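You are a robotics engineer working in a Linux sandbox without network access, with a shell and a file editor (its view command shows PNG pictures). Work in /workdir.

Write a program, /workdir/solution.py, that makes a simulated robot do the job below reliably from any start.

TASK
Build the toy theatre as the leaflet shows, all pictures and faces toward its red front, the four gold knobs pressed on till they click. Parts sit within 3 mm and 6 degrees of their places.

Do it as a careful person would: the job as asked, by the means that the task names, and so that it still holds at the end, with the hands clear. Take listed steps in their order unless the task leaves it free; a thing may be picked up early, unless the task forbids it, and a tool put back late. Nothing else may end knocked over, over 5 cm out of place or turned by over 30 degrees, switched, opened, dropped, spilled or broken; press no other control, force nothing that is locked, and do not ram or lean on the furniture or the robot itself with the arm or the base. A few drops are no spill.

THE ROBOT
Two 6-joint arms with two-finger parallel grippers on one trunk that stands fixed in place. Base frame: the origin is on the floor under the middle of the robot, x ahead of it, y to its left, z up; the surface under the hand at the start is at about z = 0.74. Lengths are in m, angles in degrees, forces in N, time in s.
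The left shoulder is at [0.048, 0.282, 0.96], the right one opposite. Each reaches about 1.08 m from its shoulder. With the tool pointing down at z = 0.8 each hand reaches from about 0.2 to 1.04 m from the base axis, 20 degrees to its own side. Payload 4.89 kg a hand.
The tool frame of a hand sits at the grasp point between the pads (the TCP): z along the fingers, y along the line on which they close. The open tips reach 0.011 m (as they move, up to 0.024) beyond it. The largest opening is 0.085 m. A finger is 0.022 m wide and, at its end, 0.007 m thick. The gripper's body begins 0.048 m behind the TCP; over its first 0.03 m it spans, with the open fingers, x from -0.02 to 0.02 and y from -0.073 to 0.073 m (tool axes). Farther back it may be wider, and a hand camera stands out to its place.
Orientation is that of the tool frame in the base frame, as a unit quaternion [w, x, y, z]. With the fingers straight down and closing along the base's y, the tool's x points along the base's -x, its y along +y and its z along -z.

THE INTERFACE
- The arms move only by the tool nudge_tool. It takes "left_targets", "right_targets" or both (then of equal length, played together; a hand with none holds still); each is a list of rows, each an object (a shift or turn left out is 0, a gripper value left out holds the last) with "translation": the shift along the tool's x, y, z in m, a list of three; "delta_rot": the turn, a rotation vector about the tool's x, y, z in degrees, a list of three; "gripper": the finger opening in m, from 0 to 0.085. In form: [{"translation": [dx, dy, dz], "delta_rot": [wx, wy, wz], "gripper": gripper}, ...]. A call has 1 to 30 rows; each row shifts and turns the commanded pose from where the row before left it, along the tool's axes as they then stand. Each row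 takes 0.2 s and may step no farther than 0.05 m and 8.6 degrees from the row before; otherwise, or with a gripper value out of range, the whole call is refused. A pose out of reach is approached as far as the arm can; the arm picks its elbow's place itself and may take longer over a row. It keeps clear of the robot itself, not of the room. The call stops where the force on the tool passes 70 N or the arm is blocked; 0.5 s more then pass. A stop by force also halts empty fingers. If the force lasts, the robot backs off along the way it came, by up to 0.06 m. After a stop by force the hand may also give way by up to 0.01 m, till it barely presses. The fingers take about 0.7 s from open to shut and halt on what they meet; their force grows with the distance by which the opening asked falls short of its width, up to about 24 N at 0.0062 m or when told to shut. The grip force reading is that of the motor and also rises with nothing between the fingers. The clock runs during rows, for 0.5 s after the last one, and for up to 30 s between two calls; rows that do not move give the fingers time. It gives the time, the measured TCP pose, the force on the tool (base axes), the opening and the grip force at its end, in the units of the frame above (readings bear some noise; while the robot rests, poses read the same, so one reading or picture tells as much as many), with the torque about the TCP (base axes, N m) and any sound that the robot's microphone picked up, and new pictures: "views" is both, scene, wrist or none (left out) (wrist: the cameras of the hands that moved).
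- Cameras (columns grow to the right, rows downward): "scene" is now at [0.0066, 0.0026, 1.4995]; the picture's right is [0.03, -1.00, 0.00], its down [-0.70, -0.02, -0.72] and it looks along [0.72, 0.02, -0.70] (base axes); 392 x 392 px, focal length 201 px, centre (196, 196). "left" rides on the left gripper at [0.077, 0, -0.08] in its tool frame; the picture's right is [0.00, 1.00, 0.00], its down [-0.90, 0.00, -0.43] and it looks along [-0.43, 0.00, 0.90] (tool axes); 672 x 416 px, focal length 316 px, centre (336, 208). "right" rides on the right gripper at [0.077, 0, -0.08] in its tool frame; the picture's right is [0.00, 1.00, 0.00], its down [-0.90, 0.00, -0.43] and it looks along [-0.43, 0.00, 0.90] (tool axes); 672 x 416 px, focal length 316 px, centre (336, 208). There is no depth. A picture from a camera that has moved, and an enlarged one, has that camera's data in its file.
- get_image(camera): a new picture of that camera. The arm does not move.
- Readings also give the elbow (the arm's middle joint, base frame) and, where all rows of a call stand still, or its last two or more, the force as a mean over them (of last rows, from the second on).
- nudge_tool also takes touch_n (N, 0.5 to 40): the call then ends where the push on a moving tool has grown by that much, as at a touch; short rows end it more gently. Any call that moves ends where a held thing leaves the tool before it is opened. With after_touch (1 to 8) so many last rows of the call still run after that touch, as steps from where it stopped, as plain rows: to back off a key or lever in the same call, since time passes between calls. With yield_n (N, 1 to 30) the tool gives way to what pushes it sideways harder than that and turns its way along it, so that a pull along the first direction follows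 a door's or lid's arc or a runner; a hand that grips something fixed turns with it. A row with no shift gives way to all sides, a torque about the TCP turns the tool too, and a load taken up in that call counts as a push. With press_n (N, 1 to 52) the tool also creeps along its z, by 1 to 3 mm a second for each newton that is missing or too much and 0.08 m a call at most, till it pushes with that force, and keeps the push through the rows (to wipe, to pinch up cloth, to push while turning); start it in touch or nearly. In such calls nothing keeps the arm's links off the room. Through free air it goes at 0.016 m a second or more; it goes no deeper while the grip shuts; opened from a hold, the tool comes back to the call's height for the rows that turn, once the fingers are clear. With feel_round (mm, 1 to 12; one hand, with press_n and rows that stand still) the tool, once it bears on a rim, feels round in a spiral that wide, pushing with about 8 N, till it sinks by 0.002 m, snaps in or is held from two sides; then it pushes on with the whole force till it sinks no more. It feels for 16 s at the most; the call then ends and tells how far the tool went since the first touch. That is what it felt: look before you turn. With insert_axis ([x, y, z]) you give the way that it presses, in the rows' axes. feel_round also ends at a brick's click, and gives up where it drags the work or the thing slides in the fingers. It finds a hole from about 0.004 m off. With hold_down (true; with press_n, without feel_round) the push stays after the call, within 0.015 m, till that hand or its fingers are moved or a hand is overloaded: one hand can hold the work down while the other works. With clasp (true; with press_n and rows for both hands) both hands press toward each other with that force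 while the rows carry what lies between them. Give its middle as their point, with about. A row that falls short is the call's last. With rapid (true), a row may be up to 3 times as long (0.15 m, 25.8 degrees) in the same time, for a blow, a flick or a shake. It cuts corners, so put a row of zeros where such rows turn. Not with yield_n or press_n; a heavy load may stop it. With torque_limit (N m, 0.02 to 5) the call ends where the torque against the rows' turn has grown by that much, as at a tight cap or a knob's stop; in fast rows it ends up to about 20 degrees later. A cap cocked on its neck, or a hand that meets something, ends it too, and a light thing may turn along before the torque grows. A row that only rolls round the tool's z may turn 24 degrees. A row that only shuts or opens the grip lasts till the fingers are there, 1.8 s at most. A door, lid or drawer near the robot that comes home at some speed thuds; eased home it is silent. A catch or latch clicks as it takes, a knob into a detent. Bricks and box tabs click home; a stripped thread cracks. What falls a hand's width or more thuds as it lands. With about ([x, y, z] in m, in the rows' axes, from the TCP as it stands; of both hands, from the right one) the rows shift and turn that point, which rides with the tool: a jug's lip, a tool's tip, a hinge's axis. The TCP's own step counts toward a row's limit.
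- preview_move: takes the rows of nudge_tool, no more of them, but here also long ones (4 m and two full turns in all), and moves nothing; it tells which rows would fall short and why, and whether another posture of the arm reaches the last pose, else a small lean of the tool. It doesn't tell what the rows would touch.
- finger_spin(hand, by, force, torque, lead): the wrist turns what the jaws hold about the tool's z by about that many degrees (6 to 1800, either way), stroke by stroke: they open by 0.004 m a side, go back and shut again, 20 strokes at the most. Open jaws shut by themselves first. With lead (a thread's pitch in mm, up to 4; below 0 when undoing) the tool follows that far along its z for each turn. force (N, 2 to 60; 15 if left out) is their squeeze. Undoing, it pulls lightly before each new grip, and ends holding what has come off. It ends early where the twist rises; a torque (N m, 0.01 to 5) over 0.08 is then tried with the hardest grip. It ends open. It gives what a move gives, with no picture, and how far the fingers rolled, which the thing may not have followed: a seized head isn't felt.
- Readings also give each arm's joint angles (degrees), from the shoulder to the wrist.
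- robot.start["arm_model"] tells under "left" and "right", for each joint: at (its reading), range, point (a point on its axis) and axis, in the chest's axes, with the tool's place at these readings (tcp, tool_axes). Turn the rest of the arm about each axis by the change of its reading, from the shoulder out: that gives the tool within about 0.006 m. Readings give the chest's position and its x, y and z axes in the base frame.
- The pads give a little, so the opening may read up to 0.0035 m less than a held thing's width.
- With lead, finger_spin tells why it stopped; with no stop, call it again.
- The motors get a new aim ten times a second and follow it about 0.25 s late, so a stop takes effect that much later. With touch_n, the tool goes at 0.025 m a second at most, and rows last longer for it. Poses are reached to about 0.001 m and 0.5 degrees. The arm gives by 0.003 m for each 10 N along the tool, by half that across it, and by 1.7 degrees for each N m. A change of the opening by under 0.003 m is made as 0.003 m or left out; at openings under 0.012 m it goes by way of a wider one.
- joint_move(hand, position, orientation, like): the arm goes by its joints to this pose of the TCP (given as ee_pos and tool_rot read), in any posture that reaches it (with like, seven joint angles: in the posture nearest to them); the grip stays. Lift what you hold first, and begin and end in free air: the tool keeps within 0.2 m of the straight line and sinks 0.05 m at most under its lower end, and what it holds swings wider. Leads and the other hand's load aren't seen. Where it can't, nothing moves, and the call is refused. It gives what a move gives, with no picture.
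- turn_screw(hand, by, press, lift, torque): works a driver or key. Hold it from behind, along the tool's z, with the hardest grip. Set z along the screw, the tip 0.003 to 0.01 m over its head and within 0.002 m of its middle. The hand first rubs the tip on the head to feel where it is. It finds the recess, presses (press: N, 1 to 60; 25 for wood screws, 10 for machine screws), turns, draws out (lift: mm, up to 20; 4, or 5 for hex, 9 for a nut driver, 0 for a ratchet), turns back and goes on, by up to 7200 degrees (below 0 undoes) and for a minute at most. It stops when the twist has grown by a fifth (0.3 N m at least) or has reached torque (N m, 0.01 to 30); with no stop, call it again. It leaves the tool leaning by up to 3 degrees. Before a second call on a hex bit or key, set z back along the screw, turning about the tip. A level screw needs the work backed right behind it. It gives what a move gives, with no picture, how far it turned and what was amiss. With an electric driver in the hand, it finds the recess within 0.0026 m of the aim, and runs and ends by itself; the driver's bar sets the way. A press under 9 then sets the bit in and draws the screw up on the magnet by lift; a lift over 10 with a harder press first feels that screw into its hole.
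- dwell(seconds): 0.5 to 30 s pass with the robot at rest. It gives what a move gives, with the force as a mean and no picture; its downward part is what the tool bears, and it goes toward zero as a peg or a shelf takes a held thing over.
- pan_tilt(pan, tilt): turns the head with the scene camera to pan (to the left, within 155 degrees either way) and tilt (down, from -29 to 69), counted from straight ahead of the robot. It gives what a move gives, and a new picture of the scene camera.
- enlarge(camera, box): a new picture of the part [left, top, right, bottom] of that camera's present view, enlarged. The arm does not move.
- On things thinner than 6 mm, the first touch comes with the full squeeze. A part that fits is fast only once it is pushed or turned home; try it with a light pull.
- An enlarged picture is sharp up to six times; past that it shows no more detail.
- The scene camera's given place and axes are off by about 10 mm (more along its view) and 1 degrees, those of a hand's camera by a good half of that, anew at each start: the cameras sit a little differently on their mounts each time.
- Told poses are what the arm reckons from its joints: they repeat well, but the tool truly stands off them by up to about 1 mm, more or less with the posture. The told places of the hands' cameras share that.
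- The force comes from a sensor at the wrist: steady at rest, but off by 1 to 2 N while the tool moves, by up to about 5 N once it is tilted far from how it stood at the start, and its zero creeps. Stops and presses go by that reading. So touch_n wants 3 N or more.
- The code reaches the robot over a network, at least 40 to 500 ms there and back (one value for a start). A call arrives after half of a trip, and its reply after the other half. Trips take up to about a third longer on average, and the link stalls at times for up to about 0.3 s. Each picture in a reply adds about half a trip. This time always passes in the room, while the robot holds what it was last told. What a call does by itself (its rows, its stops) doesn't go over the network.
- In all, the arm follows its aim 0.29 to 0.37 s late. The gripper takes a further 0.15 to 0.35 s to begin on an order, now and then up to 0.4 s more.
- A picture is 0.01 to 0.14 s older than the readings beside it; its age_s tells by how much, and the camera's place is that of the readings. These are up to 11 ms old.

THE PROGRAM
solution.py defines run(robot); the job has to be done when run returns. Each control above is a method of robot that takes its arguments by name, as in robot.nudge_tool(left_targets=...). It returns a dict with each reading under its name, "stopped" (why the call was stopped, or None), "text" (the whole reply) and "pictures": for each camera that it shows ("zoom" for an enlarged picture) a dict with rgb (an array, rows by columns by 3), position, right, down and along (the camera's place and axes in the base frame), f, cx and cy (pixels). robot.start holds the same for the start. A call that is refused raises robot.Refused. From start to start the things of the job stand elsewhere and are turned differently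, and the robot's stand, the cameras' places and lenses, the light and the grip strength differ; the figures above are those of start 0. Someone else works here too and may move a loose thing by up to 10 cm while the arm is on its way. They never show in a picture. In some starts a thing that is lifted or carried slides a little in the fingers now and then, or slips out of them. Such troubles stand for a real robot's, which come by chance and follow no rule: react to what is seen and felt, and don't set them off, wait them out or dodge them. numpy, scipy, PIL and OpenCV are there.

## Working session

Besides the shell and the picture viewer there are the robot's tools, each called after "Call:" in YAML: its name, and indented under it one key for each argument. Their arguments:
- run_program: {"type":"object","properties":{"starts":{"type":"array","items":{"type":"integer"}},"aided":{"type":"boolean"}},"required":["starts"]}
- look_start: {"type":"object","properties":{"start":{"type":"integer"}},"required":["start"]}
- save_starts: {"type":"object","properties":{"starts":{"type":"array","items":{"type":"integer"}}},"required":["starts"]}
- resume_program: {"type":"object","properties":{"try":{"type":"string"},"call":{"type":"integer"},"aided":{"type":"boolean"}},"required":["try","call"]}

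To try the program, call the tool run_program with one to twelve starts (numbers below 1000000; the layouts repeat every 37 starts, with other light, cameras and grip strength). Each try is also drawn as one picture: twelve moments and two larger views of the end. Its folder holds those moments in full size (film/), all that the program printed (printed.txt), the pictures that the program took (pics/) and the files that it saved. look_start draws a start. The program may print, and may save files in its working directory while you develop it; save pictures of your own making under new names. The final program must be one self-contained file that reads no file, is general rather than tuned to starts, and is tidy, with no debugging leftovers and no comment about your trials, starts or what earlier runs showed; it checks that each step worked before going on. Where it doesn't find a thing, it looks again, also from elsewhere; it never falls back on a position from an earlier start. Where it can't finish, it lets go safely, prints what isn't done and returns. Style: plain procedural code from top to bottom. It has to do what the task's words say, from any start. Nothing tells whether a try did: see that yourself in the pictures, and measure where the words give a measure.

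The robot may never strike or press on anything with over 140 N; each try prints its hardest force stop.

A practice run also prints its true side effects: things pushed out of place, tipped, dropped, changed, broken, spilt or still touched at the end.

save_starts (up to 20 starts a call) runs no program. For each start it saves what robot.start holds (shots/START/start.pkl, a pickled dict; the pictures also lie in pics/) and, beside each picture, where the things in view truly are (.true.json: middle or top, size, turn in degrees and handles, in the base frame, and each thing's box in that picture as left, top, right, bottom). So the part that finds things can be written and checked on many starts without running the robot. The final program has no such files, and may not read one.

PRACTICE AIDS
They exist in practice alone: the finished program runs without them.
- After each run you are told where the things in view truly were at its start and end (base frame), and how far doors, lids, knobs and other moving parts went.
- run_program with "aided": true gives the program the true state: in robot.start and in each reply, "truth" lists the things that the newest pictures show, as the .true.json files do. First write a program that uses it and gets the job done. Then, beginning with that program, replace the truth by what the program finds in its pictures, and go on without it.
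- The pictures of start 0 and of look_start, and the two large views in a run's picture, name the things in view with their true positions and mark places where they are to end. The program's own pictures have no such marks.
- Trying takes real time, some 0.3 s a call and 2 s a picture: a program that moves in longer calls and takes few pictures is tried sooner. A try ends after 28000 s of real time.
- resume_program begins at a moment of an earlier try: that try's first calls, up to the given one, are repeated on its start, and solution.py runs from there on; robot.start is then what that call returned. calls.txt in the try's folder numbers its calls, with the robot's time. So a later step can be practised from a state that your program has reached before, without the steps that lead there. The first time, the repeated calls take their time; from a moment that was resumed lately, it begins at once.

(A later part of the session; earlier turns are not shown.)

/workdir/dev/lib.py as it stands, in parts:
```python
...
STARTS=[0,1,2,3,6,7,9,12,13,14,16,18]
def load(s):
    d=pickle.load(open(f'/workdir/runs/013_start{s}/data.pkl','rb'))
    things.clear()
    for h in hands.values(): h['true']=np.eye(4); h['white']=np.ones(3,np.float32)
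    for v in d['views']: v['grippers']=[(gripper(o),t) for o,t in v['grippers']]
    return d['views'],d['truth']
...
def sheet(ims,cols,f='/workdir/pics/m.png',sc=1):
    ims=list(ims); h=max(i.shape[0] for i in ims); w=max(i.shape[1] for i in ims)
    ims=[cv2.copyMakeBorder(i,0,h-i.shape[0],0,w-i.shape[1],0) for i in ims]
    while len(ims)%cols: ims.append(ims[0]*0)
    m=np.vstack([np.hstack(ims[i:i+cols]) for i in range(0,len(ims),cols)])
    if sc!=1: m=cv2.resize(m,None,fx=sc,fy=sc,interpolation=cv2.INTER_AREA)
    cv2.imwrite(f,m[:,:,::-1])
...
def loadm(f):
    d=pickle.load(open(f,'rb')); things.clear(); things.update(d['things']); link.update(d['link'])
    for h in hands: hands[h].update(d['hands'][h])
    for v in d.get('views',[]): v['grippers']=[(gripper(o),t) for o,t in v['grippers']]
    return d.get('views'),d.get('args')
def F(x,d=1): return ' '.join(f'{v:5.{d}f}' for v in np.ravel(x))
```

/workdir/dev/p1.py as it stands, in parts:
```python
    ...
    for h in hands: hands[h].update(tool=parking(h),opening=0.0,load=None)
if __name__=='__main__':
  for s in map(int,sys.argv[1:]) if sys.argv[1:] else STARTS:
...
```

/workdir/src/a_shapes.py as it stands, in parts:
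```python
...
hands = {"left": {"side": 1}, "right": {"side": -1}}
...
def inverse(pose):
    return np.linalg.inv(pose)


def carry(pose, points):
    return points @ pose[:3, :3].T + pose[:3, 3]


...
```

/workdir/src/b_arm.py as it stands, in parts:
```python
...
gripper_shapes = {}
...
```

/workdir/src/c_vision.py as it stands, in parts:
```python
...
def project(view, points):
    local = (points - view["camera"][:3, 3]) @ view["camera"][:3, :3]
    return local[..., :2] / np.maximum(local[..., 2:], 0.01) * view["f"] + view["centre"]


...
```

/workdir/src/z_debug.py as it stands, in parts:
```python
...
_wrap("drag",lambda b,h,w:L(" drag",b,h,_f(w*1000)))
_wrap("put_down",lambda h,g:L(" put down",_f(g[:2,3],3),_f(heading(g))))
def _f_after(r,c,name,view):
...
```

View /workdir/runs/017_start0/o0276_curtain1.jpg

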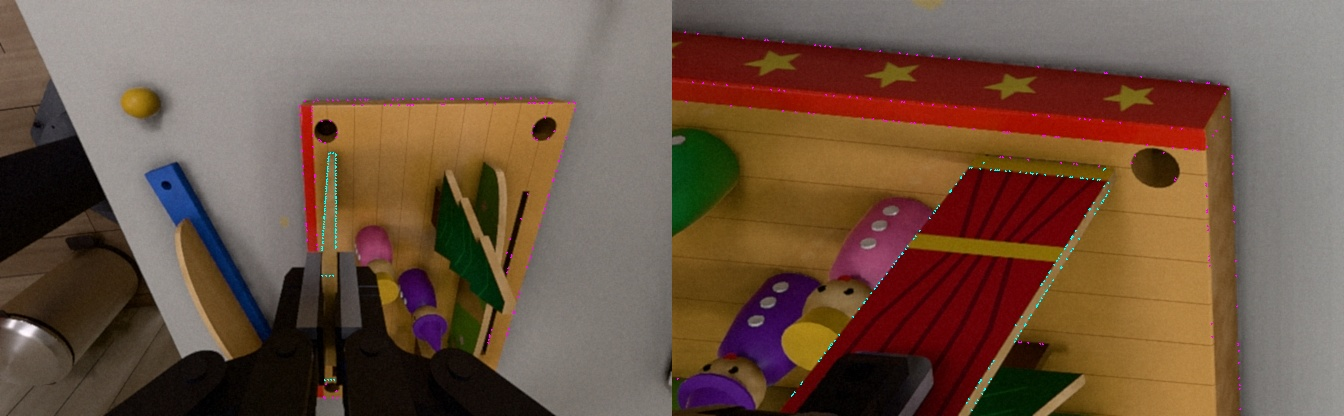

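View /workdir/runs/017_start0/o0738_knob4.jpg

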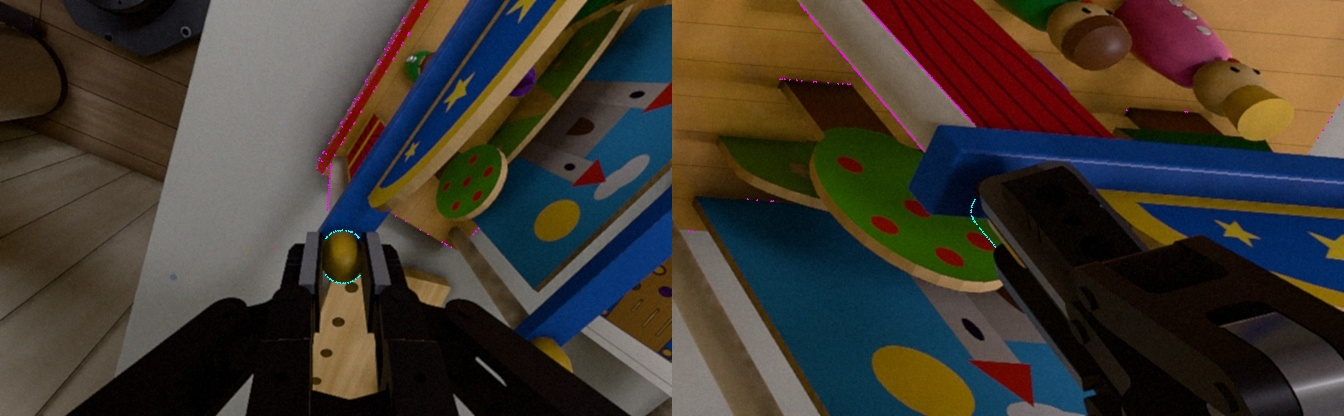

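```bash
cd /workdir; cat dev/lib.py; python3 - <<'E'
import cv2,numpy as np,pickle
ims=[]
for n in (266,271,276,280):
    S=pickle.load(open(f'runs/017_start0/m{n:04d}.pkl','rb')); ims.append(S['views'][1]['image'][:,:,::-1])
cv2.imwrite('pics/m.png',np.vstack([np.hstack(ims[:2]),np.hstack(ims[2:])]))
E
```

```text
import pickle,sys,time,glob,os
os.environ.setdefault('OMP_NUM_THREADS','1')
for _f in sorted(glob.glob('/workdir/src/[a-y]_*.py')): exec(compile(open(_f).read(),_f,'exec'))
np.set_printoptions(precision=3,suppress=True,linewidth=170)
STARTS=[0,1,2,3,6,7,9,12,13,14,16,18]
def load(s):
    d=pickle.load(open(f'/workdir/runs/013_start{s}/data.pkl','rb'))
    things.clear()
    for h in hands.values(): h['true']=np.eye(4); h['white']=np.ones(3,np.float32)
    for v in d['views']: v['grippers']=[(gripper(o),t) for o,t in v['grippers']]
    return d['views'],d['truth']
PAL=np.array([[160,160,160],[230,170,80],[255,0,0],[255,120,200],[130,0,200],[0,80,255],[0,180,0],[0,0,0]],np.uint8)
def draw(view,names,sc=1,crop=None):
    im=cv2.resize(view['image'],None,fx=sc,fy=sc,interpolation=cv2.INTER_CUBIC); allp=[]
    for n in names:
        sh=template(view,n,pose_of(n),600)
        p=(project(view,carry(pose_of(n),sh['points']))+.5)*sc-.5; allp.append(p)
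        for q,w in zip(p,sh['weight']):
            cv2.circle(im,(int(round(q[0]*16)),int(round(q[1]*16))),10 if sc>1 else 4,(0,255,255) if w>.5 else (255,255,0),-1,cv2.LINE_8,4)
    if crop:
        c=np.concatenate(allp); c=(c.min(0)+c.max(0))/2 if len(c) else np.array([0,0])
        im=cv2.getRectSubPix(im,crop,(float(round(c[0]))+.5*(1-crop[0]%2),float(round(c[1]))+.5*(1-crop[1]%2)))
    return im
def sheet(ims,cols,f='/workdir/pics/m.png',sc=1):
    ims=list(ims); h=max(i.shape[0] for i in ims); w=max(i.shape[1] for i in ims)
    ims=[cv2.copyMakeBorder(i,0,h-i.shape[0],0,w-i.shape[1],0) for i in ims]
    while len(ims)%cols: ims.append(ims[0]*0)
    m=np.vstack([np.hstack(ims[i:i+cols]) for i in range(0,len(ims),cols)])
    if sc!=1: m=cv2.resize(m,None,fx=sc,fy=sc,interpolation=cv2.INTER_AREA)
    cv2.imwrite(f,m[:,:,::-1])
def loadcal(s):
    V,T=load(s); P,H=pickle.load(open('/workdir/dev/cal13.pkl','rb'))[s]
    for h in hands: hands[h]['true'],hands[h]['white']=H[h]
    for v in V: v['camera']=v['told']@hands[v['hand']]['true']
    things['stage']={'pose':P}
    return V,T
def offsets(m):
    "per matched point: local point, local 3D shift (mm, in the local xy plane or z) that explains the miss"
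    v=m['view']; P=pose_of(m['name']); X=carry(P,m['points']); miss=((m['pixels']-project(v,X))*m['across']).sum(1)
    g=np.stack([((project(v,X+1e-6*P[:3,k])-project(v,X))*m['across']).sum(1) for k in range(3)],1)*1e3
    return m['points']*1000,miss,g,m['weight']
NAMES={'toadstool flat':'toadstool','hill flat':'hill','fir tree flat':'fir','apple tree flat':'apple tree','castle backdrop':'backdrop','curtain flat':'curtain','theatre post':'post','star gable':'gable','back bar':'back bar','post knob':'knob','theatre stage':'stage'}
def kind_true(t):
    if t['name']=='peg doll': return {55:'queen',64:'wizard',52:'green doll'}[round(max(t['size'])*1000)]
    return NAMES.get(t['name'])
def from_truth(T):
    n={}
    for t in T:
        k=kind_true(t)
        if k is None or k=='stage': continue
        name=k
        if k in('curtain','post','knob'): n[k]=n.get(k,0)+1; name=f'{k} {n[k]}'
        things[name]={'pose':shift(*t['centre'])@turn(z=t['yaw'])@shift(*-SHAPES[k]['middle'])}
    things['left rack']={'pose':pose_of('hill')@mm(0,40,-6)}
    c=np.mean([pose_of(f'post {i}')[:3,3] for i in (1,2,3,4)],0)
    things['right rack']={'pose':shift(c[0],c[1],TABLE)@turn(z=heading(pose_of('post 1')))@mm(0,40,0)}
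def ortho(V,z,x0=.2,x1=1.35,y0=-.75,y1=.75,res=.002):
    P=np.stack(np.meshgrid(np.arange(x1,x0,-res),np.arange(y1,y0,-res),[z],indexing='ij'),-1)[:,:,0]
    acc=0;W=1e-6
    for v in V:
        p=project(v,P); w=in_frame(v,p)*(lookup(develop(v)['labels'],p)!=DARK)*((v['camera'][2,3]-z)/length(P-v['camera'][:3,3]))**12
        acc=acc+cv2.remap(v['image'],p.astype(np.float32),None,1)*w[...,None]; W=W+w
    return (acc/W[...,None]).astype(np.uint8)
def loadm(f):
    d=pickle.load(open(f,'rb')); things.clear(); things.update(d['things']); link.update(d['link'])
    for h in hands: hands[h].update(d['hands'][h])
    for v in d.get('views',[]): v['grippers']=[(gripper(o),t) for o,t in v['grippers']]
    return d.get('views'),d.get('args')
def F(x,d=1): return ' '.join(f'{v:5.{d}f}' for v in np.ravel(x))
```

View /workdir/pics/m.png

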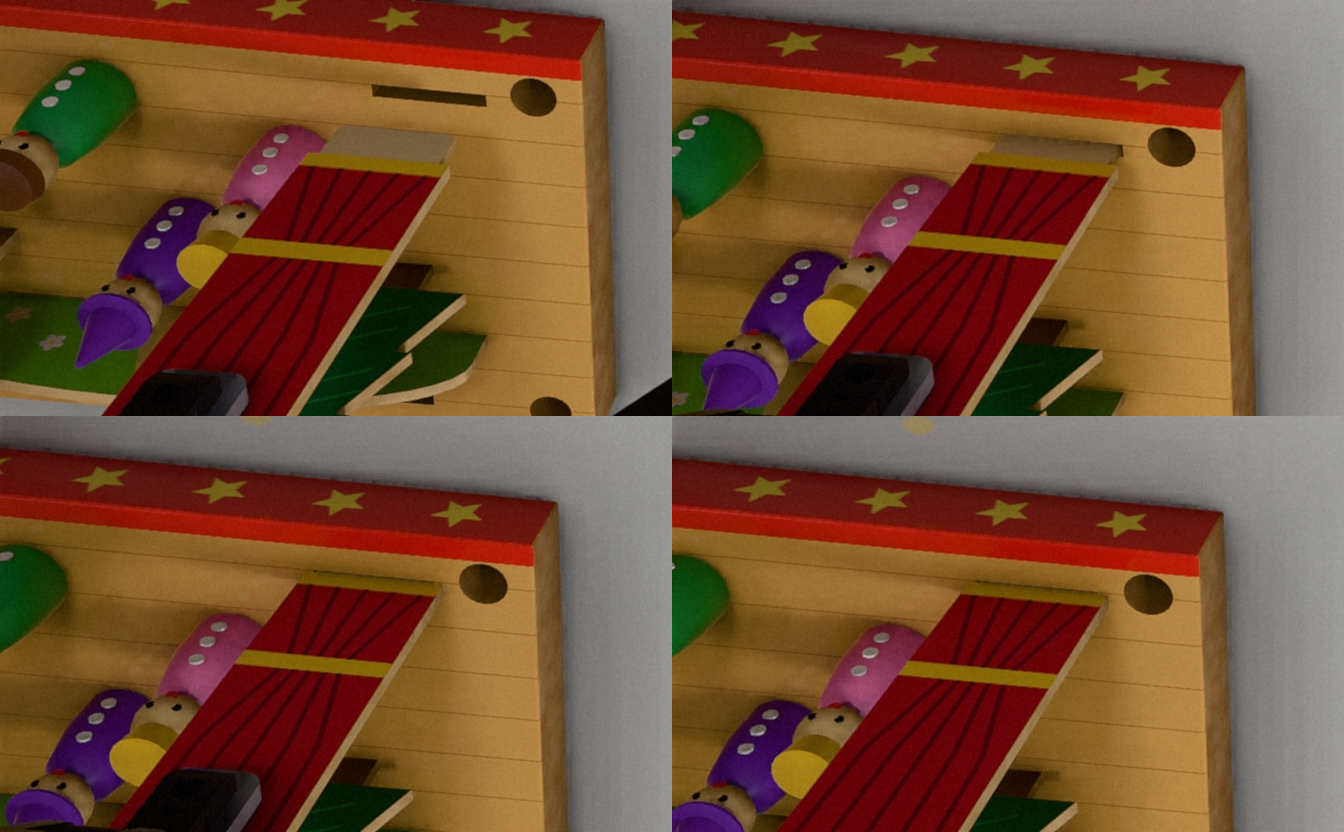

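```bash
cd /workdir; cat > dev/lg.py <<'E'
"""lg.py RUN [label-regex | -s] : segments with trouble (or a one-line summary per seat with -s)"""
import sys,glob,re
def segs(f):
    out=[]
    for l in open(f).read().splitlines():
        if '] == ' in l or not out: out.append([])
        out[-1].append(l)
    return out
def short(l):
    l=re.sub(r'^\[(\d+) \d+ \d+\] +',r'\1 ',l); l=re.sub(r'-?0\.0\b','0',l); l=l.replace(', ',' ').replace(': the force on the tool','F').replace(': the force on the too','F').replace('[] ','')
    return re.sub(r'\[([^\]]*)\]',r'\1|',l)
if __name__=='__main__':
  for d in sorted(glob.glob(f'/workdir/runs/{sys.argv[1]}*')):
    S=segs(d+'/log.txt'); print('#',d.split('/')[-1],S[-1][-1][:60])
    if len(sys.argv)<3 or sys.argv[2]=='-s':
        row=[]
        for s in S:
            t='\n'.join(s); n=s[0].split('== ')[-1]; stops=len(re.findall('stop: row',t)); bad=re.findall(r'\[(\d+) [^\n]*!! \S+ ([^\n]*)',t)
            ms=re.findall(r'meas (\S+)',t); thud='thud' in t
            if bad or thud or stops>('knob' in n) or len(ms)>6 or 'Traceback' in t or 'drag' in t or 'put down' in t:
                row.append(f"  {s[0].split()[0][1:]} {n}: {len(ms)} meas, {stops} stops"+(' THUD' if thud else '')+(' drag' if ' drag' in t else '')+(' relay' if 'put down' in t else '')+''.join(f' !!{c} {b[:50]}' for c,b in bad)+(' TRACEBACK' if 'Traceback' in t else ''))
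        print('\n'.join(row))
    else:
        for s in S:
            if re.search(sys.argv[2],s[0]): print('\n'.join(map(short,s)))
E
python3 dev/lg.py 017_start13
```

```text
# 017_start13 [1428 2517 373] end
  36 green doll: 7 meas, 0 stops
  114 queen: 7 meas, 0 stops
  156 hill: 11 meas, 2 stops
  290 left curtain: 0 meas, 1 stops !!300 stopped in row 7 (right hand): the held thing left
  319 left curtain: 14 meas, 5 stops
  391 right curtain: 0 meas, 0 stops !!391 the part for the right curtain was not found
  411 right curtain: 0 meas, 0 stops !!411 the part for the right curtain was not found
  427 right curtain: 0 meas, 0 stops !!427 the part for the right curtain was not found
  443 right curtain: 0 meas, 0 stops !!443 the part for the right curtain was not found
  443 backdrop: 24 meas, 10 stops !!543 the backdrop did not go in
  561 backdrop: 17 meas, 6 stops !!635 the backdrop does not sit right
  654 backdrop: 22 meas, 9 stops
  752 back left post: 4 meas, 0 stops !!775 the post 1 does not sit right
  795 back left post: 6 meas, 1 stops THUD
  821 back right post: 7 meas, 0 stops
  847 front left post: 7 meas, 0 stops
  895 back bar: 5 meas, 0 stops !!926 the back bar is out of reach as it is held
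  969 gable: 25 meas, 10 stops THUD !!1078 the gable did not go in
  1097 gable: 12 meas, 3 stops
  1147 back left knob: 9 meas, 0 stops !!1176 the knob 3 does not sit right
  1195 back left knob: 0 meas, 0 stops !!1198 the knob 3 is not where it was
  1217 back left knob: 0 meas, 0 stops !!1220 the knob 3 is not where it was
  1239 back left knob: 6 meas, 0 stops !!1264 the knob 3 does not sit right
  1264 back right knob: 0 meas, 0 stops !!1271 the fingers missed the knob 1
  1293 back right knob: 0 meas, 0 stops !!1299 the fingers missed the knob 1
  1318 back right knob: 0 meas, 0 stops !!1325 the fingers missed the knob 2
  1344 back right knob: 0 meas, 0 stops !!1350 the fingers missed the knob 1
  1350 front left knob: 2 meas, 0 stops !!1362 the knob 4 is not seen in the hand
  1380 front left knob: 2 meas, 0 stops !!1384 the knob 4 is not seen in the hand
  1402 front left knob: 2 meas, 0 stops !!1406 the knob 4 is not seen in the hand
  1424 front left knob: 2 meas, 0 stops !!1428 the knob 4 is not seen in the hand
```

```bash
cd /workdir; python3 dev/lg.py 017_start13 "^\[(156|290|319) " ; python3 dev/lg.py 017_start13 "^\[443 .*backdrop" | head -24
```

```text
# 017_start13 [1428 2517 373] end
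156 == hill
156 plan hill left lean 0 worth 0.67
159 look 0.93 2.1 -2.3 0| 0.7 0 0|
163 grip 4.1 0.4 0.9 0.6|
169 meas 0.82 off 1.8 1.4 40.5| -0.5 0.3 0.6| chg -0.7 -1.2 -0.3| -0.6 0.4 0.1| stage -1.8 -2.1 -0.3|
173 meas 0.84 off -2.6 0.7 16.7| -0.1 0.6 0.5| chg -1.6 -1.3 -0.1| -0.7 0.4 0.3| stage 0.5 -0.3 -0.1|
181 meas 0.84 off -0.7 0.3 16.5| 0 0.1 0| chg -0.5 -1.1 -0.4| -0.6 0.1 0.5| stage 0 0.2 -0.1|
184 stop: row 10 (left)F 0.8207 0.0074 0.8168| -0.3 0.4 0.8|
186 meas 0.79 off 3.3 1.6 12.1| 0 -1.3 -0.4| chg 3.3 0.2 -1.1| -0.5 -1.4 -0.3| stage 0.4 -0.6 -0.4|
191 meas 0.74 off -2.8 -1.9 18.1| -0.1 1.0 0.4| chg -2.7 -1.4 1.6| -0.7 1.1 0.5| stage 0.2 0.7 0.5|
194 meas 0.80 off -0.3 0.7 16.9| -0.2 0.4 0.2| chg -0.1 -1.2 0.1| -0.7 0.3 0.4| stage -0.2 -0.2 -0.1|
197 stop: row 9 (left)F  0.82 0.0077 0.8164| -0.5 0 1.0|
199 meas 0.79 off 1.6 0.4 12.5| 0 0 -0.2| chg 2.6 -0.6 -0.9| -0.6 -0.4 0.3| stage 0.8 0.1 0.1|
204 meas 0.82 off -1.8 0.6 17.2| -0.2 0.1 -0.1| chg -1.9 -1.1 0.9| -0.7 0.1 0.4| stage -0.4 0 0|
207 meas 0.82 off 0.7 0.6 17.1| -0.3 0.1 -0.1| chg 0.5 -1.2 -0.1| -0.7 0.1 0.3| stage 0 0 0|
211 meas 0.75 off -0.8 1.2 0.1| 0.5 -0.4 0.1| chg 0.9 -1.2 -0.2| -0.5 0 0.3| stage 1.3 -0.6 0|
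215 meas 0.91 off -1.2 -0.2 1.6| 0.4 0.2 0.1| chg -1.9 -0.9 1.6| -0.1 0.6 -0.2| stage -1.6 0.4 -0.1|
290 == left curtain
290 plan curtain 1 right lean 0 worth 0.97
293 look 0.77 1.9 0 0.1| -3.2 0 0.2|
296 grip 4.1 -0.2 0.1 -0.4|
300 stop: row 7 (right): the held thing left t 0.7952 -0.1803 0.9452| 0 0.2 -0.2|
300 !! travel stopped in row 7 (right hand): the held thing left the tool; the commanded pose is now the measured one
302 -- look again
319 missing 'curtain 1'|
319 == left curtain
319 plan curtain 2 right lean 0 worth 0.97
322 look 0.82 2.2 0.7 0| -2.8 0.2 0.2|
326 grip 4.1 0.2 -0.2 0.1|
333 meas 0.88 off -1.7 1.2 41.8| 0 -0.2 -0.9| chg -1.2 0.4 -0.2| 0.1 -0.4 -0.1| stage -0.4 -0.2 0.4|
336 meas 0.91 off 0.5 -0.1 17.2| -0.2 -0.1 0.3| chg 0.4 0.2 0.3| -0.1 0 0| stage 0.1 0 -0.1|
338 stop: row 9 (right)F 0.7096 -0.0934 0.8912| 0.2 0 -0.6|
340 meas 0.90 off 0 -0.1 14.1| -0.2 0.1 0.5| chg 0 0.2 1.9| -0.1 0.2 0.2| stage 0.1 0.2 0|
345 meas 0.86 off 0.3 0.3 15.8| 0.6 -0.2 0| chg -0.1 0.5 -1.3| 0.3 -0.1 0.1| stage -0.1 -0.3 0|
348 stop: row 9 (right)F 0.7095 -0.0942 0.8913| 0.3 0 -0.7|
350 meas 0.89 off 0.1 -0.5 13.9| 0.1 -0.1 -0.2| chg 0.3 0.4 1.0| 0.2 0 0| stage -0.1 0.2 0|
354 meas 0.88 off -0.8 0.6 14.7| 0.1 -0.1 0| chg 0 0.4 -2.2| 0.2 0 0.1| stage 0.3 0.1 0|
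357 stop: row 8 (right)F 0.7097 -0.092 0.8932| 0.3 0.1 0.1|
359 meas 0.88 off 0.5 1.7 14.6| 0 -0.1 -0.1| chg -0.4 0.3 1.1| 0.1 0.1 -0.1| stage -0.4 -0.2 0|
364 meas 0.86 off -0.1 -1.4 16.0| 0 -0.1 -0.1| chg 0.2 0.2 -0.5| 0.1 -0.1 0| stage 0.3 0.1 0.1|
366 stop: row 8 (right)F 0.7099 -0.0951 0.893| 0.2 0.4 0.8|
368 meas 0.86 off 0 -1.3 14.2| -0.1 0 -0.1| chg -0.5 0.1 0.3| 0 0.2 0.1| stage -0.1 -0.3 0|
373 meas 0.90 off 2.2 -0.3 16.9| 0.1 -0.1 -0.1| chg 0.6 0.4 -0.2| 0.2 -0.3 0| stage -0.1 0.4 0|
376 stop: row 10 (right)F 0.7103 -0.094 0.8919| -0.3 -0.3 -0.7|
378 meas 0.88 off 0.8 -0.2 14.0| 0.1 0 0.1| chg 0.4 0.5 1.1| 0.2 0.1 0.2| stage 0.3 -0.1 0|
382 meas 0.86 off -1.9 -0.2 15.5| -0.1 0 -0.1| chg -0.8 0.3 -1.5| 0 0.2 0.1| stage -0.1 -0.1 0|
387 meas 0.88 off -0.4 -0.4 2.0| 0.2 -0.6 0| chg 0.7 0.5 0.3| 0.3 -0.7 0.1| stage 0.2 0 -0.1|
391 meas 0.85 off -0.7 -0.1 1.9| 3.2 -0.3 0.1| chg -0.4 0.5 1.9| 3.1 0.3 0.1| stage -0.1 0.1 0|
# 017_start13 [1428 2517 373] end
443 == backdrop
443 plan backdrop left lean 0 worth 0.97
446 look 0.50 0.5 1.6 0.1| 1.2 0.1 -0.1|
450 grip 4.1 -2.3 -0.2 1.4|
456 meas 0.82 off 6.5 2.0 40.4| -0.5 0.3 0.1| chg 3.9 0 -0.6| -0.4 0.4 0| stage -1.5 -2.5 0.3|
459 meas 0.77 off 0.4 0.5 16.2| -0.1 -0.3 0.2| chg 0.3 -0.2 -0.5| -0.5 -0.1 0.2| stage 0 -0.2 0|
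461 stop: row 9 (left)F  0.7769 0.0337 0.8838| -1.2 0 1.3|
463 meas 0.73 off -1.1 0.4 14.0| 0.2 0.1 0.3| chg -0.8 0.3 0.9| -0.3 0.1 0.2| stage 0 -0.5 -0.1|
468 meas 0.70 off 0.3 -1.8 17.6| 0 0.1 0.2| chg -0.1 -1.4 -0.3| -0.5 0 0.1| stage -0.1 0.5 0|
468 meas 0.75 off 1.3 -0.5 17.0| 0.1 0.1 0.1| chg 0.7 -0.4 -0.9| -0.4 0 0| stage 0 -0.2 0|
471 stop: row 9 (left)F  0.7773 0.0348 0.8836| 0.1 0.4 0.8|
473 meas 0.75 off 0.2 0.7 13.3| 0 0 0.1| chg -0.6 -0.1 0.4| -0.4 0.1 0.1| stage -0.1 0.2 0.1|
478 meas 0.74 off -0.3 0.9 16.9| 0 0.1 0.2| chg 0.1 -0.7 0.1| -0.5 -0.1 0.1| stage 0 0.1 -0.1|
479 stop: row 11 (left)F 0.778 0.0356 0.8821| 0.3 -0.1 0.8|
481 meas 0.75 off 1.6 1.4 11.2| 0 0.1 0.1| chg 0.9 -0.4 -0.7| -0.5 0 0| stage 0.1 -0.4 0|
485 meas 0.71 off 0 -1.7 17.4| 0 0.1 0.1| chg -0.5 -0.5 0.3| -0.5 0 0.1| stage -0.3 0.4 0|
487 stop: row 10 (left)F 0.777 0.0337 0.8836| -0.9 0.2 0.9|
489 meas 0.74 off -1.0 0.3 14.1| 0.2 0.1 0.2| chg -0.9 0.3 1.1| -0.3 0 0.2| stage 0.2 -0.5 0|
493 meas 0.76 off 2.6 -0.4 15.2| 0.1 0.2 0.1| chg 1.0 -0.2 -1.5| -0.4 0.1 0| stage -0.3 0 0|
495 stop: row 10 (left)F 0.7782 0.0337 0.8836| -0.6 0 0.5|
497 meas 0.75 off 1.1 0 13.4| 0.2 0.2 0.2| chg -0.9 0.3 0.8| -0.3 0.1 0.2| stage -0.1 0.3 0.1|
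501 meas 0.69 off -1.6 -1.8 16.6| -0.3 0.1 0.3| chg 0.6 -1.3 -0.4| -0.8 -0.2 0.2| stage 0.9 0.1 -0.1|
501 meas 0.75 off -1.2 -0.6 16.7| 0.1 0.2 0.2| chg 0.4 -0.5 -0.3| -0.4 -0.1 0.1| stage -0.7 -0.3 0|
```

View /workdir/runs/017_start13/film.png

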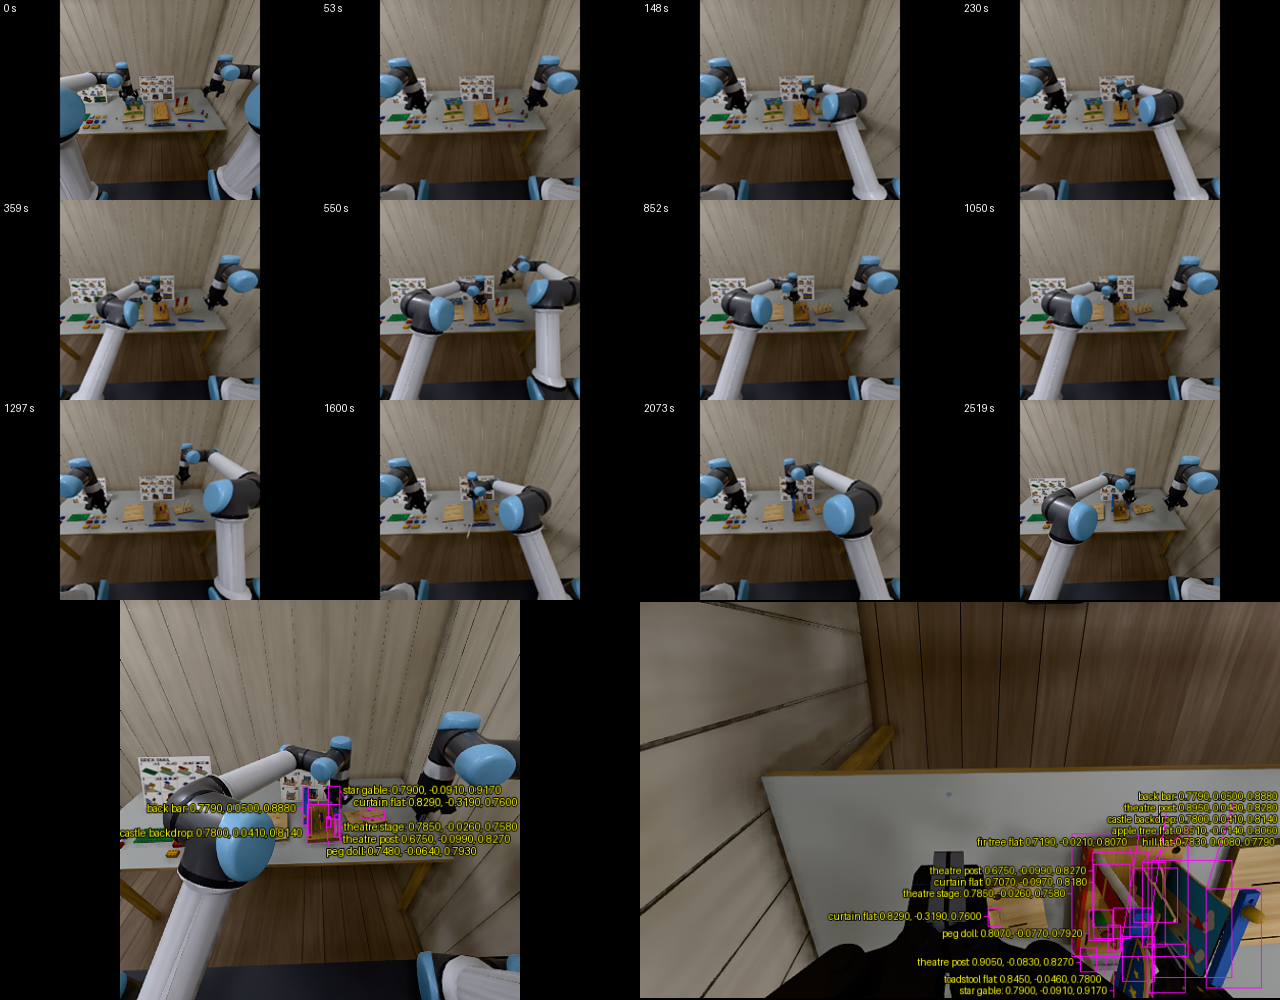

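```bash
cd /workdir; python3 - <<'E'
import cv2,numpy as np,glob
ims=[cv2.imread(glob.glob(f'runs/017_start13/o{n:04d}_*.jpg')[0]) for n in (181,336,459)]
cv2.imwrite('pics/m.png',np.vstack(ims))
import pickle
d=pickle.load(open('runs/013_start13/data.pkl','rb')); print(d['truth'][0]); print([t for t in d['truth'] if 'hill' in t['name']][0])
for r in ('017_start0','017_start13'):
    S=pickle.load(open(f'runs/{r}/end.pkl','rb'))
    for h,s in S['hands'].items(): print(r,h,(s['true'][:3,3]*1000).round(1),np.degrees(cv2.Rodrigues(s['true'][:3,:3])[0].ravel()).round(2))
E
```

```text
{'name': 'theatre stage', 'centre': [0.787, -0.027, 0.758], 'size': [0.26, 0.16, 0.036], 'yaw': 4.0, 'tilt': 0, 'foot_top_z': [0.74, 0.776]}
{'name': 'hill flat', 'centre': [0.743, 0.258, 0.773], 'size': [0.19, 0.004, 0.054], 'yaw': -84.0, 'tilt': 0, 'foot_top_z': [0.746, 0.8]}
017_start0 left [ -5.    3.9 -14.5] [-0.38  0.44 -0.37]
017_start0 right [2.6 0.3 9.8] [ 0.17 -0.05  0.6 ]
017_start13 left [ 4.4 -4.7  0.1] [-0.58  0.49 -0.25]
017_start13 right [ 4.  -2.5  4.3] [-0.05  0.43  0.83]
```

View /workdir/pics/m.png

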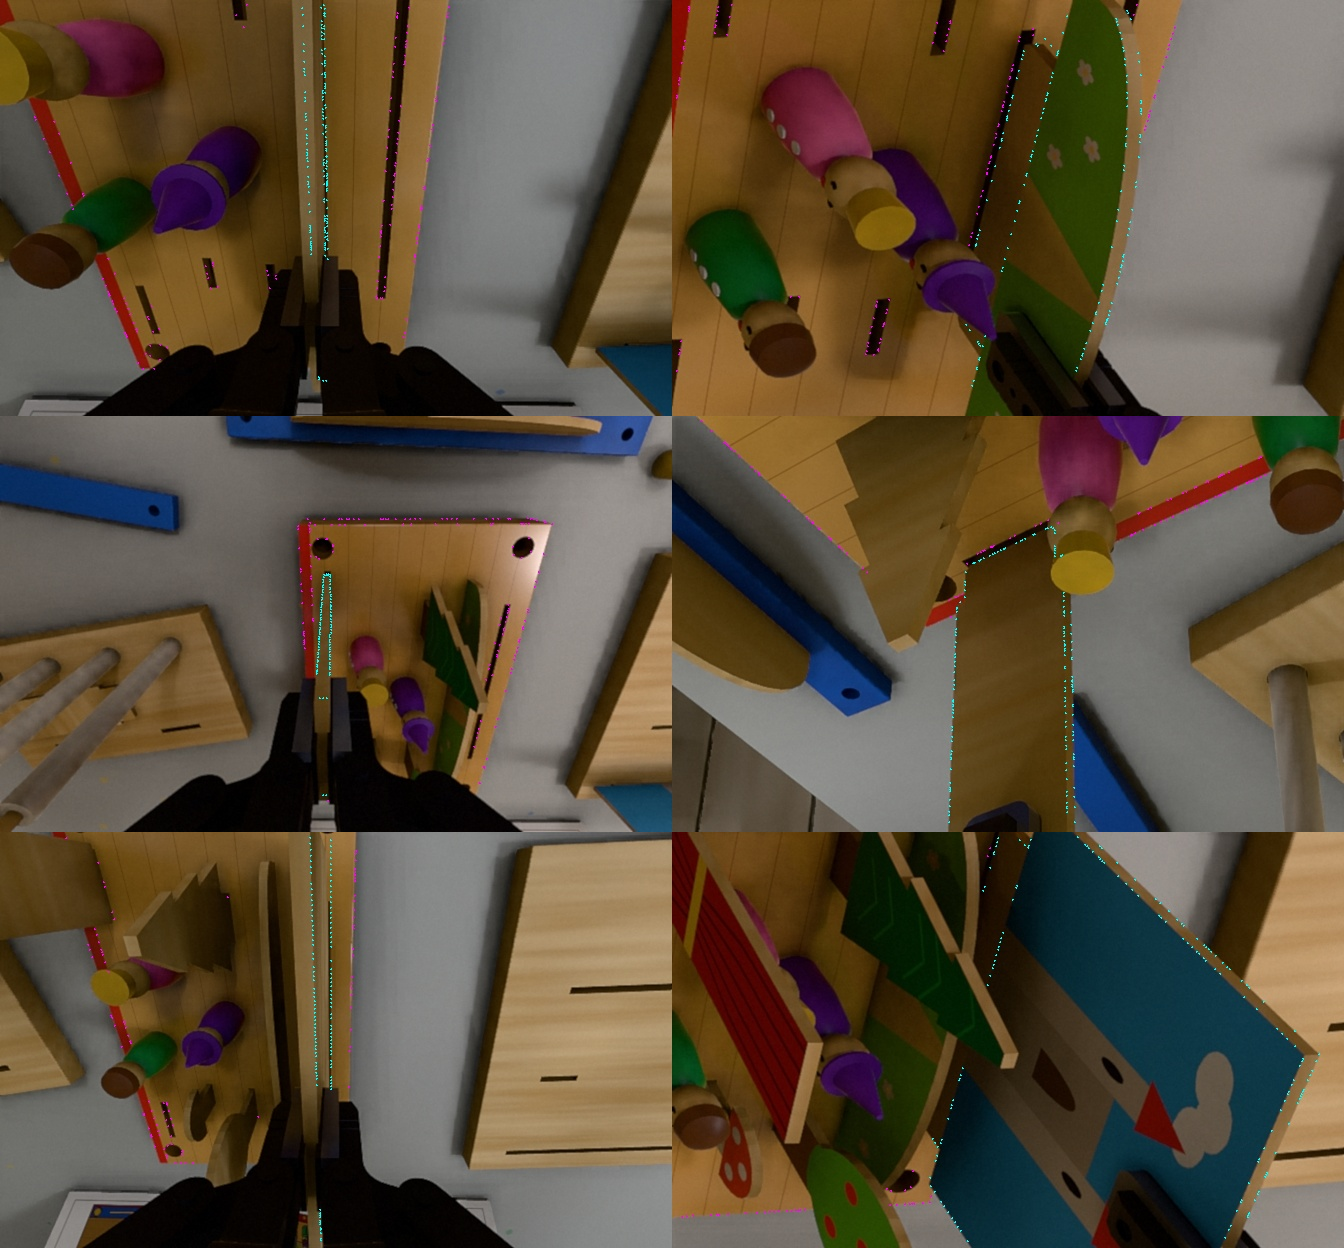

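```bash
cd /workdir/dev; ls ../runs/017_start13 | grep -E "^(v|s)0" | head -5; ls ../runs/017_start13/pics | head -30; python3 - <<'E'
from lib import *
ims=[]
for f in ('017_start13/m0169','017_start13/m0181','017_start13/m0336','017_start0/m0271'):
    V,A=loadm(f'../runs/{f}.pkl'); v=V[0]; h=v['hand']; tool=hands[h]['tool']
    im=cv2.resize(v['image'],None,fx=2,fy=2,interpolation=cv2.INTER_CUBIC); im=(255*(im/255)**.6).astype(np.uint8)
    for y in (-.0095,-.002,0,.002,.0095):
        P=carry(tool,np.array([(0.011,y,z) for z in np.linspace(-.012,.021,12)]))
        for q in (project(v,P)+.5)*2-.5: cv2.circle(im,(int(q[0]*16),int(q[1]*16)),14,(0,255,255),-1,8,4)
    ims.append(im[440:800,460:840]); print(f,h,F((inverse(tool)@v['camera'])[:3,3]*1000),F(hands[h]['mount'][:3,3]*1000),F(hands[h]['hold'][:3,3]*1000))
sheet(ims,4)
E
```

```text
s0036.pkl
s0074.pkl
s0114.pkl
s0156.pkl
s0215.pkl
000_left.json
000_left.png
000_right.json
000_right.png
000_scene.json
000_scene.png
008_left.json
008_left.png
010_right.json
010_right.png
012_left.json
012_left.png
015_right.json
015_right.png
017_left.json
017_left.png
019_right.json
019_right.png
026_left.json
026_left.png
028_left.json
028_left.png
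031_left.json
031_left.png
033_left.json
033_left.png
037_right.json
037_right.png
040_right.json
040_right.png
017_start13/m0169 left  81.3   3.4 -78.1  77.1  -1.1 -80.2  34.6   0.0  50.4
017_start13/m0181 left  81.3   3.4 -78.1  77.1  -1.1 -80.2  36.9   0.0  50.8
017_start13/m0336 right  78.2   3.7 -75.3  77.8  -0.3 -80.2   2.0   0.0 127.4
017_start0/m0271 right  71.6   2.1 -71.6  76.0  -0.5 -80.3   0.9   0.0 125.9
```

View /workdir/pics/m.png

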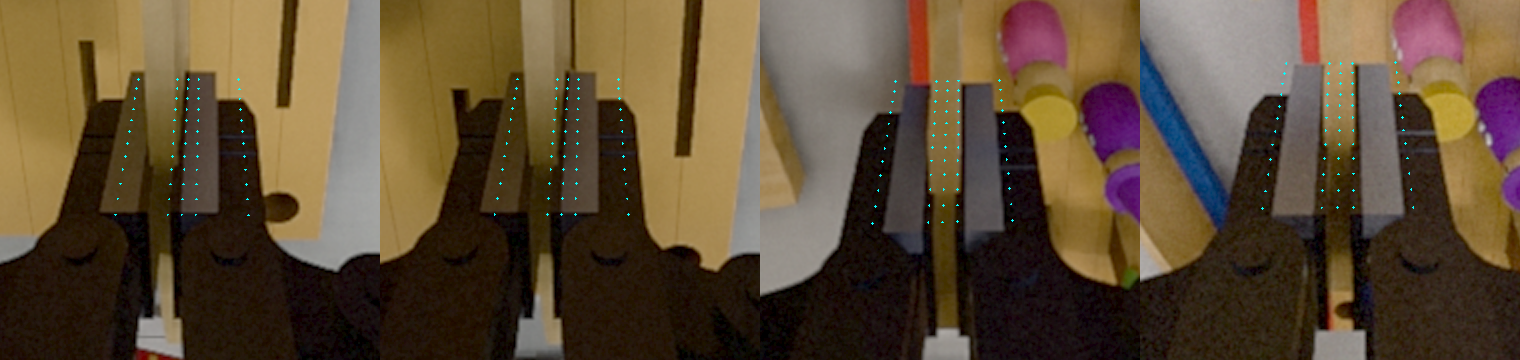

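```bash
cd /workdir/dev; ls ../runs/017_start*/v0*.pkl | head -3; cat > t1.py <<'E'
from lib import *
def curve(hand,views):
    views=[v for v in views if v['hand']==hand]
    bright=np.max([v["image"].mean(2) for v in views],0).astype(np.float32)
    slope=np.abs(cv2.Sobel(cv2.GaussianBlur(np.minimum(bright,np.median(bright)*0.7),(0,0),1),-1,1,0))
    columns,reach=335.5+np.arange(-45,45,0.25),np.arange(5,50,0.5)
    rows=[[np.interp(columns[:,None]+s*reach,np.arange(len(row)),row) for s in(-1,1)] for row in slope[265:312]]
    sc=sum((l*r).sum(1) for l,r in rows); k=sc.argmax()
    rest=sc[np.abs(columns-columns[k])>4]
    return columns[k],rest.max()/sc[k],columns[np.abs(columns-columns[k])>4][rest.argmax()],bright
ims=[]
for f in sorted(glob.glob('../runs/017*/v00*.pkl')):
    V,_=loadm(f)
    for h in hands:
        c,r,c2,b=curve(h,V); print(f[8:],h,c,round(r,2),c2); ims.append(np.dstack([np.clip(b[230:416,236:436]*1.5,0,255).astype(np.uint8)]*3))
for s in STARTS:
    V,T=load(s)
    print(s,[(h,)+tuple(np.round(curve(h,V[:6])[:3],2).tolist()) for h in hands])
sheet(ims,4,sc=1.5)
E
python3 t1.py
```

```text
../runs/017_start0/v0018.pkl
../runs/017_start0/v0299.pkl
../runs/017_start0/v0341.pkl
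017_start0/v0018.pkl left 343.75 0.38 335.0
017_start0/v0018.pkl right 329.5 0.83 339.75
017_start13/v0018.pkl left 313.75 0.95 322.5
017_start13/v0018.pkl right 323.0 0.94 332.5
0 [('left', 343.75, 0.38, 335.0), ('right', 329.5, 0.86, 339.75)]
1 [('left', 349.25, 0.56, 340.0), ('right', 337.25, 0.87, 327.5)]
2 [('left', 338.5, 0.52, 329.5), ('right', 348.0, 0.7, 356.75)]
3 [('left', 351.75, 0.6, 343.5), ('right', 342.0, 0.87, 333.5)]
6 [('left', 337.5, 0.58, 327.0), ('right', 334.5, 0.78, 324.0)]
7 [('left', 322.25, 0.63, 331.5), ('right', 337.25, 0.73, 347.5)]
9 [('left', 343.0, 0.72, 333.0), ('right', 325.5, 0.94, 335.75)]
12 [('left', 334.5, 0.55, 343.5), ('right', 332.5, 0.86, 341.0)]
13 [('left', 313.75, 0.97, 322.5), ('right', 323.0, 0.98, 332.5)]
14 [('left', 333.5, 0.64, 343.25), ('right', 346.75, 1.0, 337.0)]
16 [('left', 350.5, 0.59, 340.25), ('right', 349.75, 0.99, 340.25)]
18 [('left', 329.5, 0.47, 338.5), ('right', 316.0, 0.67, 335.5)]
```

View /workdir/pics/m.png

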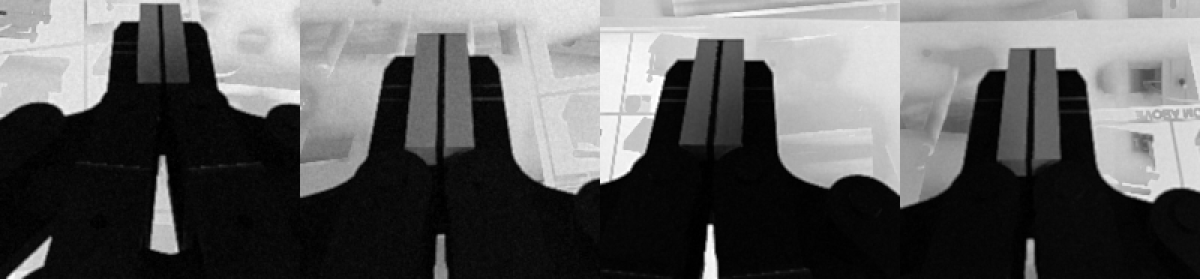

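```bash
cd /workdir/dev; sed -i 's/slope=np.abs(cv2.Sobel(\(.*\),-1,1,0))/slope=cv2.Sobel(\1,-1,1,0)/; s/sc=sum((l\*r)/sc=sum((-l*r)/' t1.py; python3 t1.py; cat v11.py | head -40
```

```text
017_start0/v0018.pkl left 343.75 0.3 318.0
017_start0/v0018.pkl right 329.5 0.25 348.5
017_start13/v0018.pkl left 313.75 0.56 330.5
017_start13/v0018.pkl right 323.0 0.42 350.5
0 [('left', 343.75, 0.3, 318.0), ('right', 329.5, 0.24, 360.0)]
1 [('left', 349.25, 0.34, 321.25), ('right', 337.25, 0.24, 308.5)]
2 [('left', 338.5, 0.25, 312.0), ('right', 356.75, 0.94, 329.5)]
3 [('left', 351.75, 0.41, 326.0), ('right', 342.0, 0.33, 317.5)]
6 [('left', 337.5, 0.18, 356.0), ('right', 334.5, 0.24, 304.0)]
7 [('left', 322.0, 0.36, 339.5), ('right', 337.25, 0.19, 367.75)]
9 [('left', 343.0, 0.27, 325.5), ('right', 325.5, 0.37, 355.5)]
12 [('left', 334.5, 0.23, 307.25), ('right', 332.5, 0.27, 358.5)]
13 [('left', 313.75, 0.54, 341.0), ('right', 323.0, 0.41, 350.75)]
14 [('left', 333.5, 0.23, 351.5), ('right', 347.0, 0.4, 328.5)]
16 [('left', 350.5, 0.36, 332.0), ('right', 349.75, 0.42, 321.5)]
18 [('left', 329.5, 0.18, 346.0), ('right', 335.5, 0.91, 324.5)]
from lib import *
MOUNT=shift(.077,0,-.08); MOUNT[:3,:3]=np.array([[0,1,0],[-.9022,0,-.4313],[-.4313,0,.9022]]).T
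for s in map(int,sys.argv[1:]):
    V,T=loadcal(s); link['walls']=[]
    for h in hands: hands[h]['mount']=MOUNT
    for v in V:
        v['tool']=v['grippers'][list(hands).index(v['hand'])][1]; v['told'][:3,3]=(v['tool']@MOUNT)[:3,3]; v['camera']=v['told']@hands[v['hand']]['true']
    calibrate(V); o=f'{s} '
    for h in hands:
        m=finger_match(h,V); o+='%s %.2f '%(h,(m['pixels']-project(m['view'],m['points']))[0,0])
    st=[t for t in T if kind_true(t)=='stage'][0]; o+='stage err'+F((pose_of('stage')[:2,3]-st['centre'][:2])*1000)
    P=pose_of('stage'); from_truth(T); TR={k:v['pose'] for k,v in things.items()}; things.clear(); things['stage']={'pose':P}
    link['table']=find_table(V); things['other work']={'pose':link['table']}
    miss=[n for n in SEARCHES if n not in things and not find_standing(n,V)]
    w=sort_bars(V)
    err={n:round(length(pose_of(n)[:2,3]-TR[n][:2,3])*1000) for n in TR if n in things and kind_of(n) not in('knob','post','curtain')}
    print(o,miss,{k:v for k,v in err.items() if v>2},'woods',F(w,2),'gable %.0f'%wrap(heading(pose_of('gable'))-heading(TR['gable'])),flush=True)
```

```bash
cd /workdir/dev; cat >> t1.py <<'E'
ims=[]
for s in (2,18,13,14):
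    V,T=load(s); b=curve('right',V[:6])[3]; print(s,[round(1000*[k for k,g in gripper_shapes.items() if g is v['grippers'][1][0]][0]/1000) for v in V if v['hand']=='right'])
    ims.append(np.dstack([np.clip(b[230:416,236:436]*1.5,0,255).astype(np.uint8)]*3))
sheet(ims,4,sc=1.5)
E
python3 t1.py | tail -4
```

```text
2 [0, 0, 0, 0, 0, 0, 0]
18 [0, 0, 0, 0, 0, 0, 0]
13 [0, 0, 0, 0, 0, 0, 0]
14 [0, 0, 0, 0, 0, 0, 0]
```

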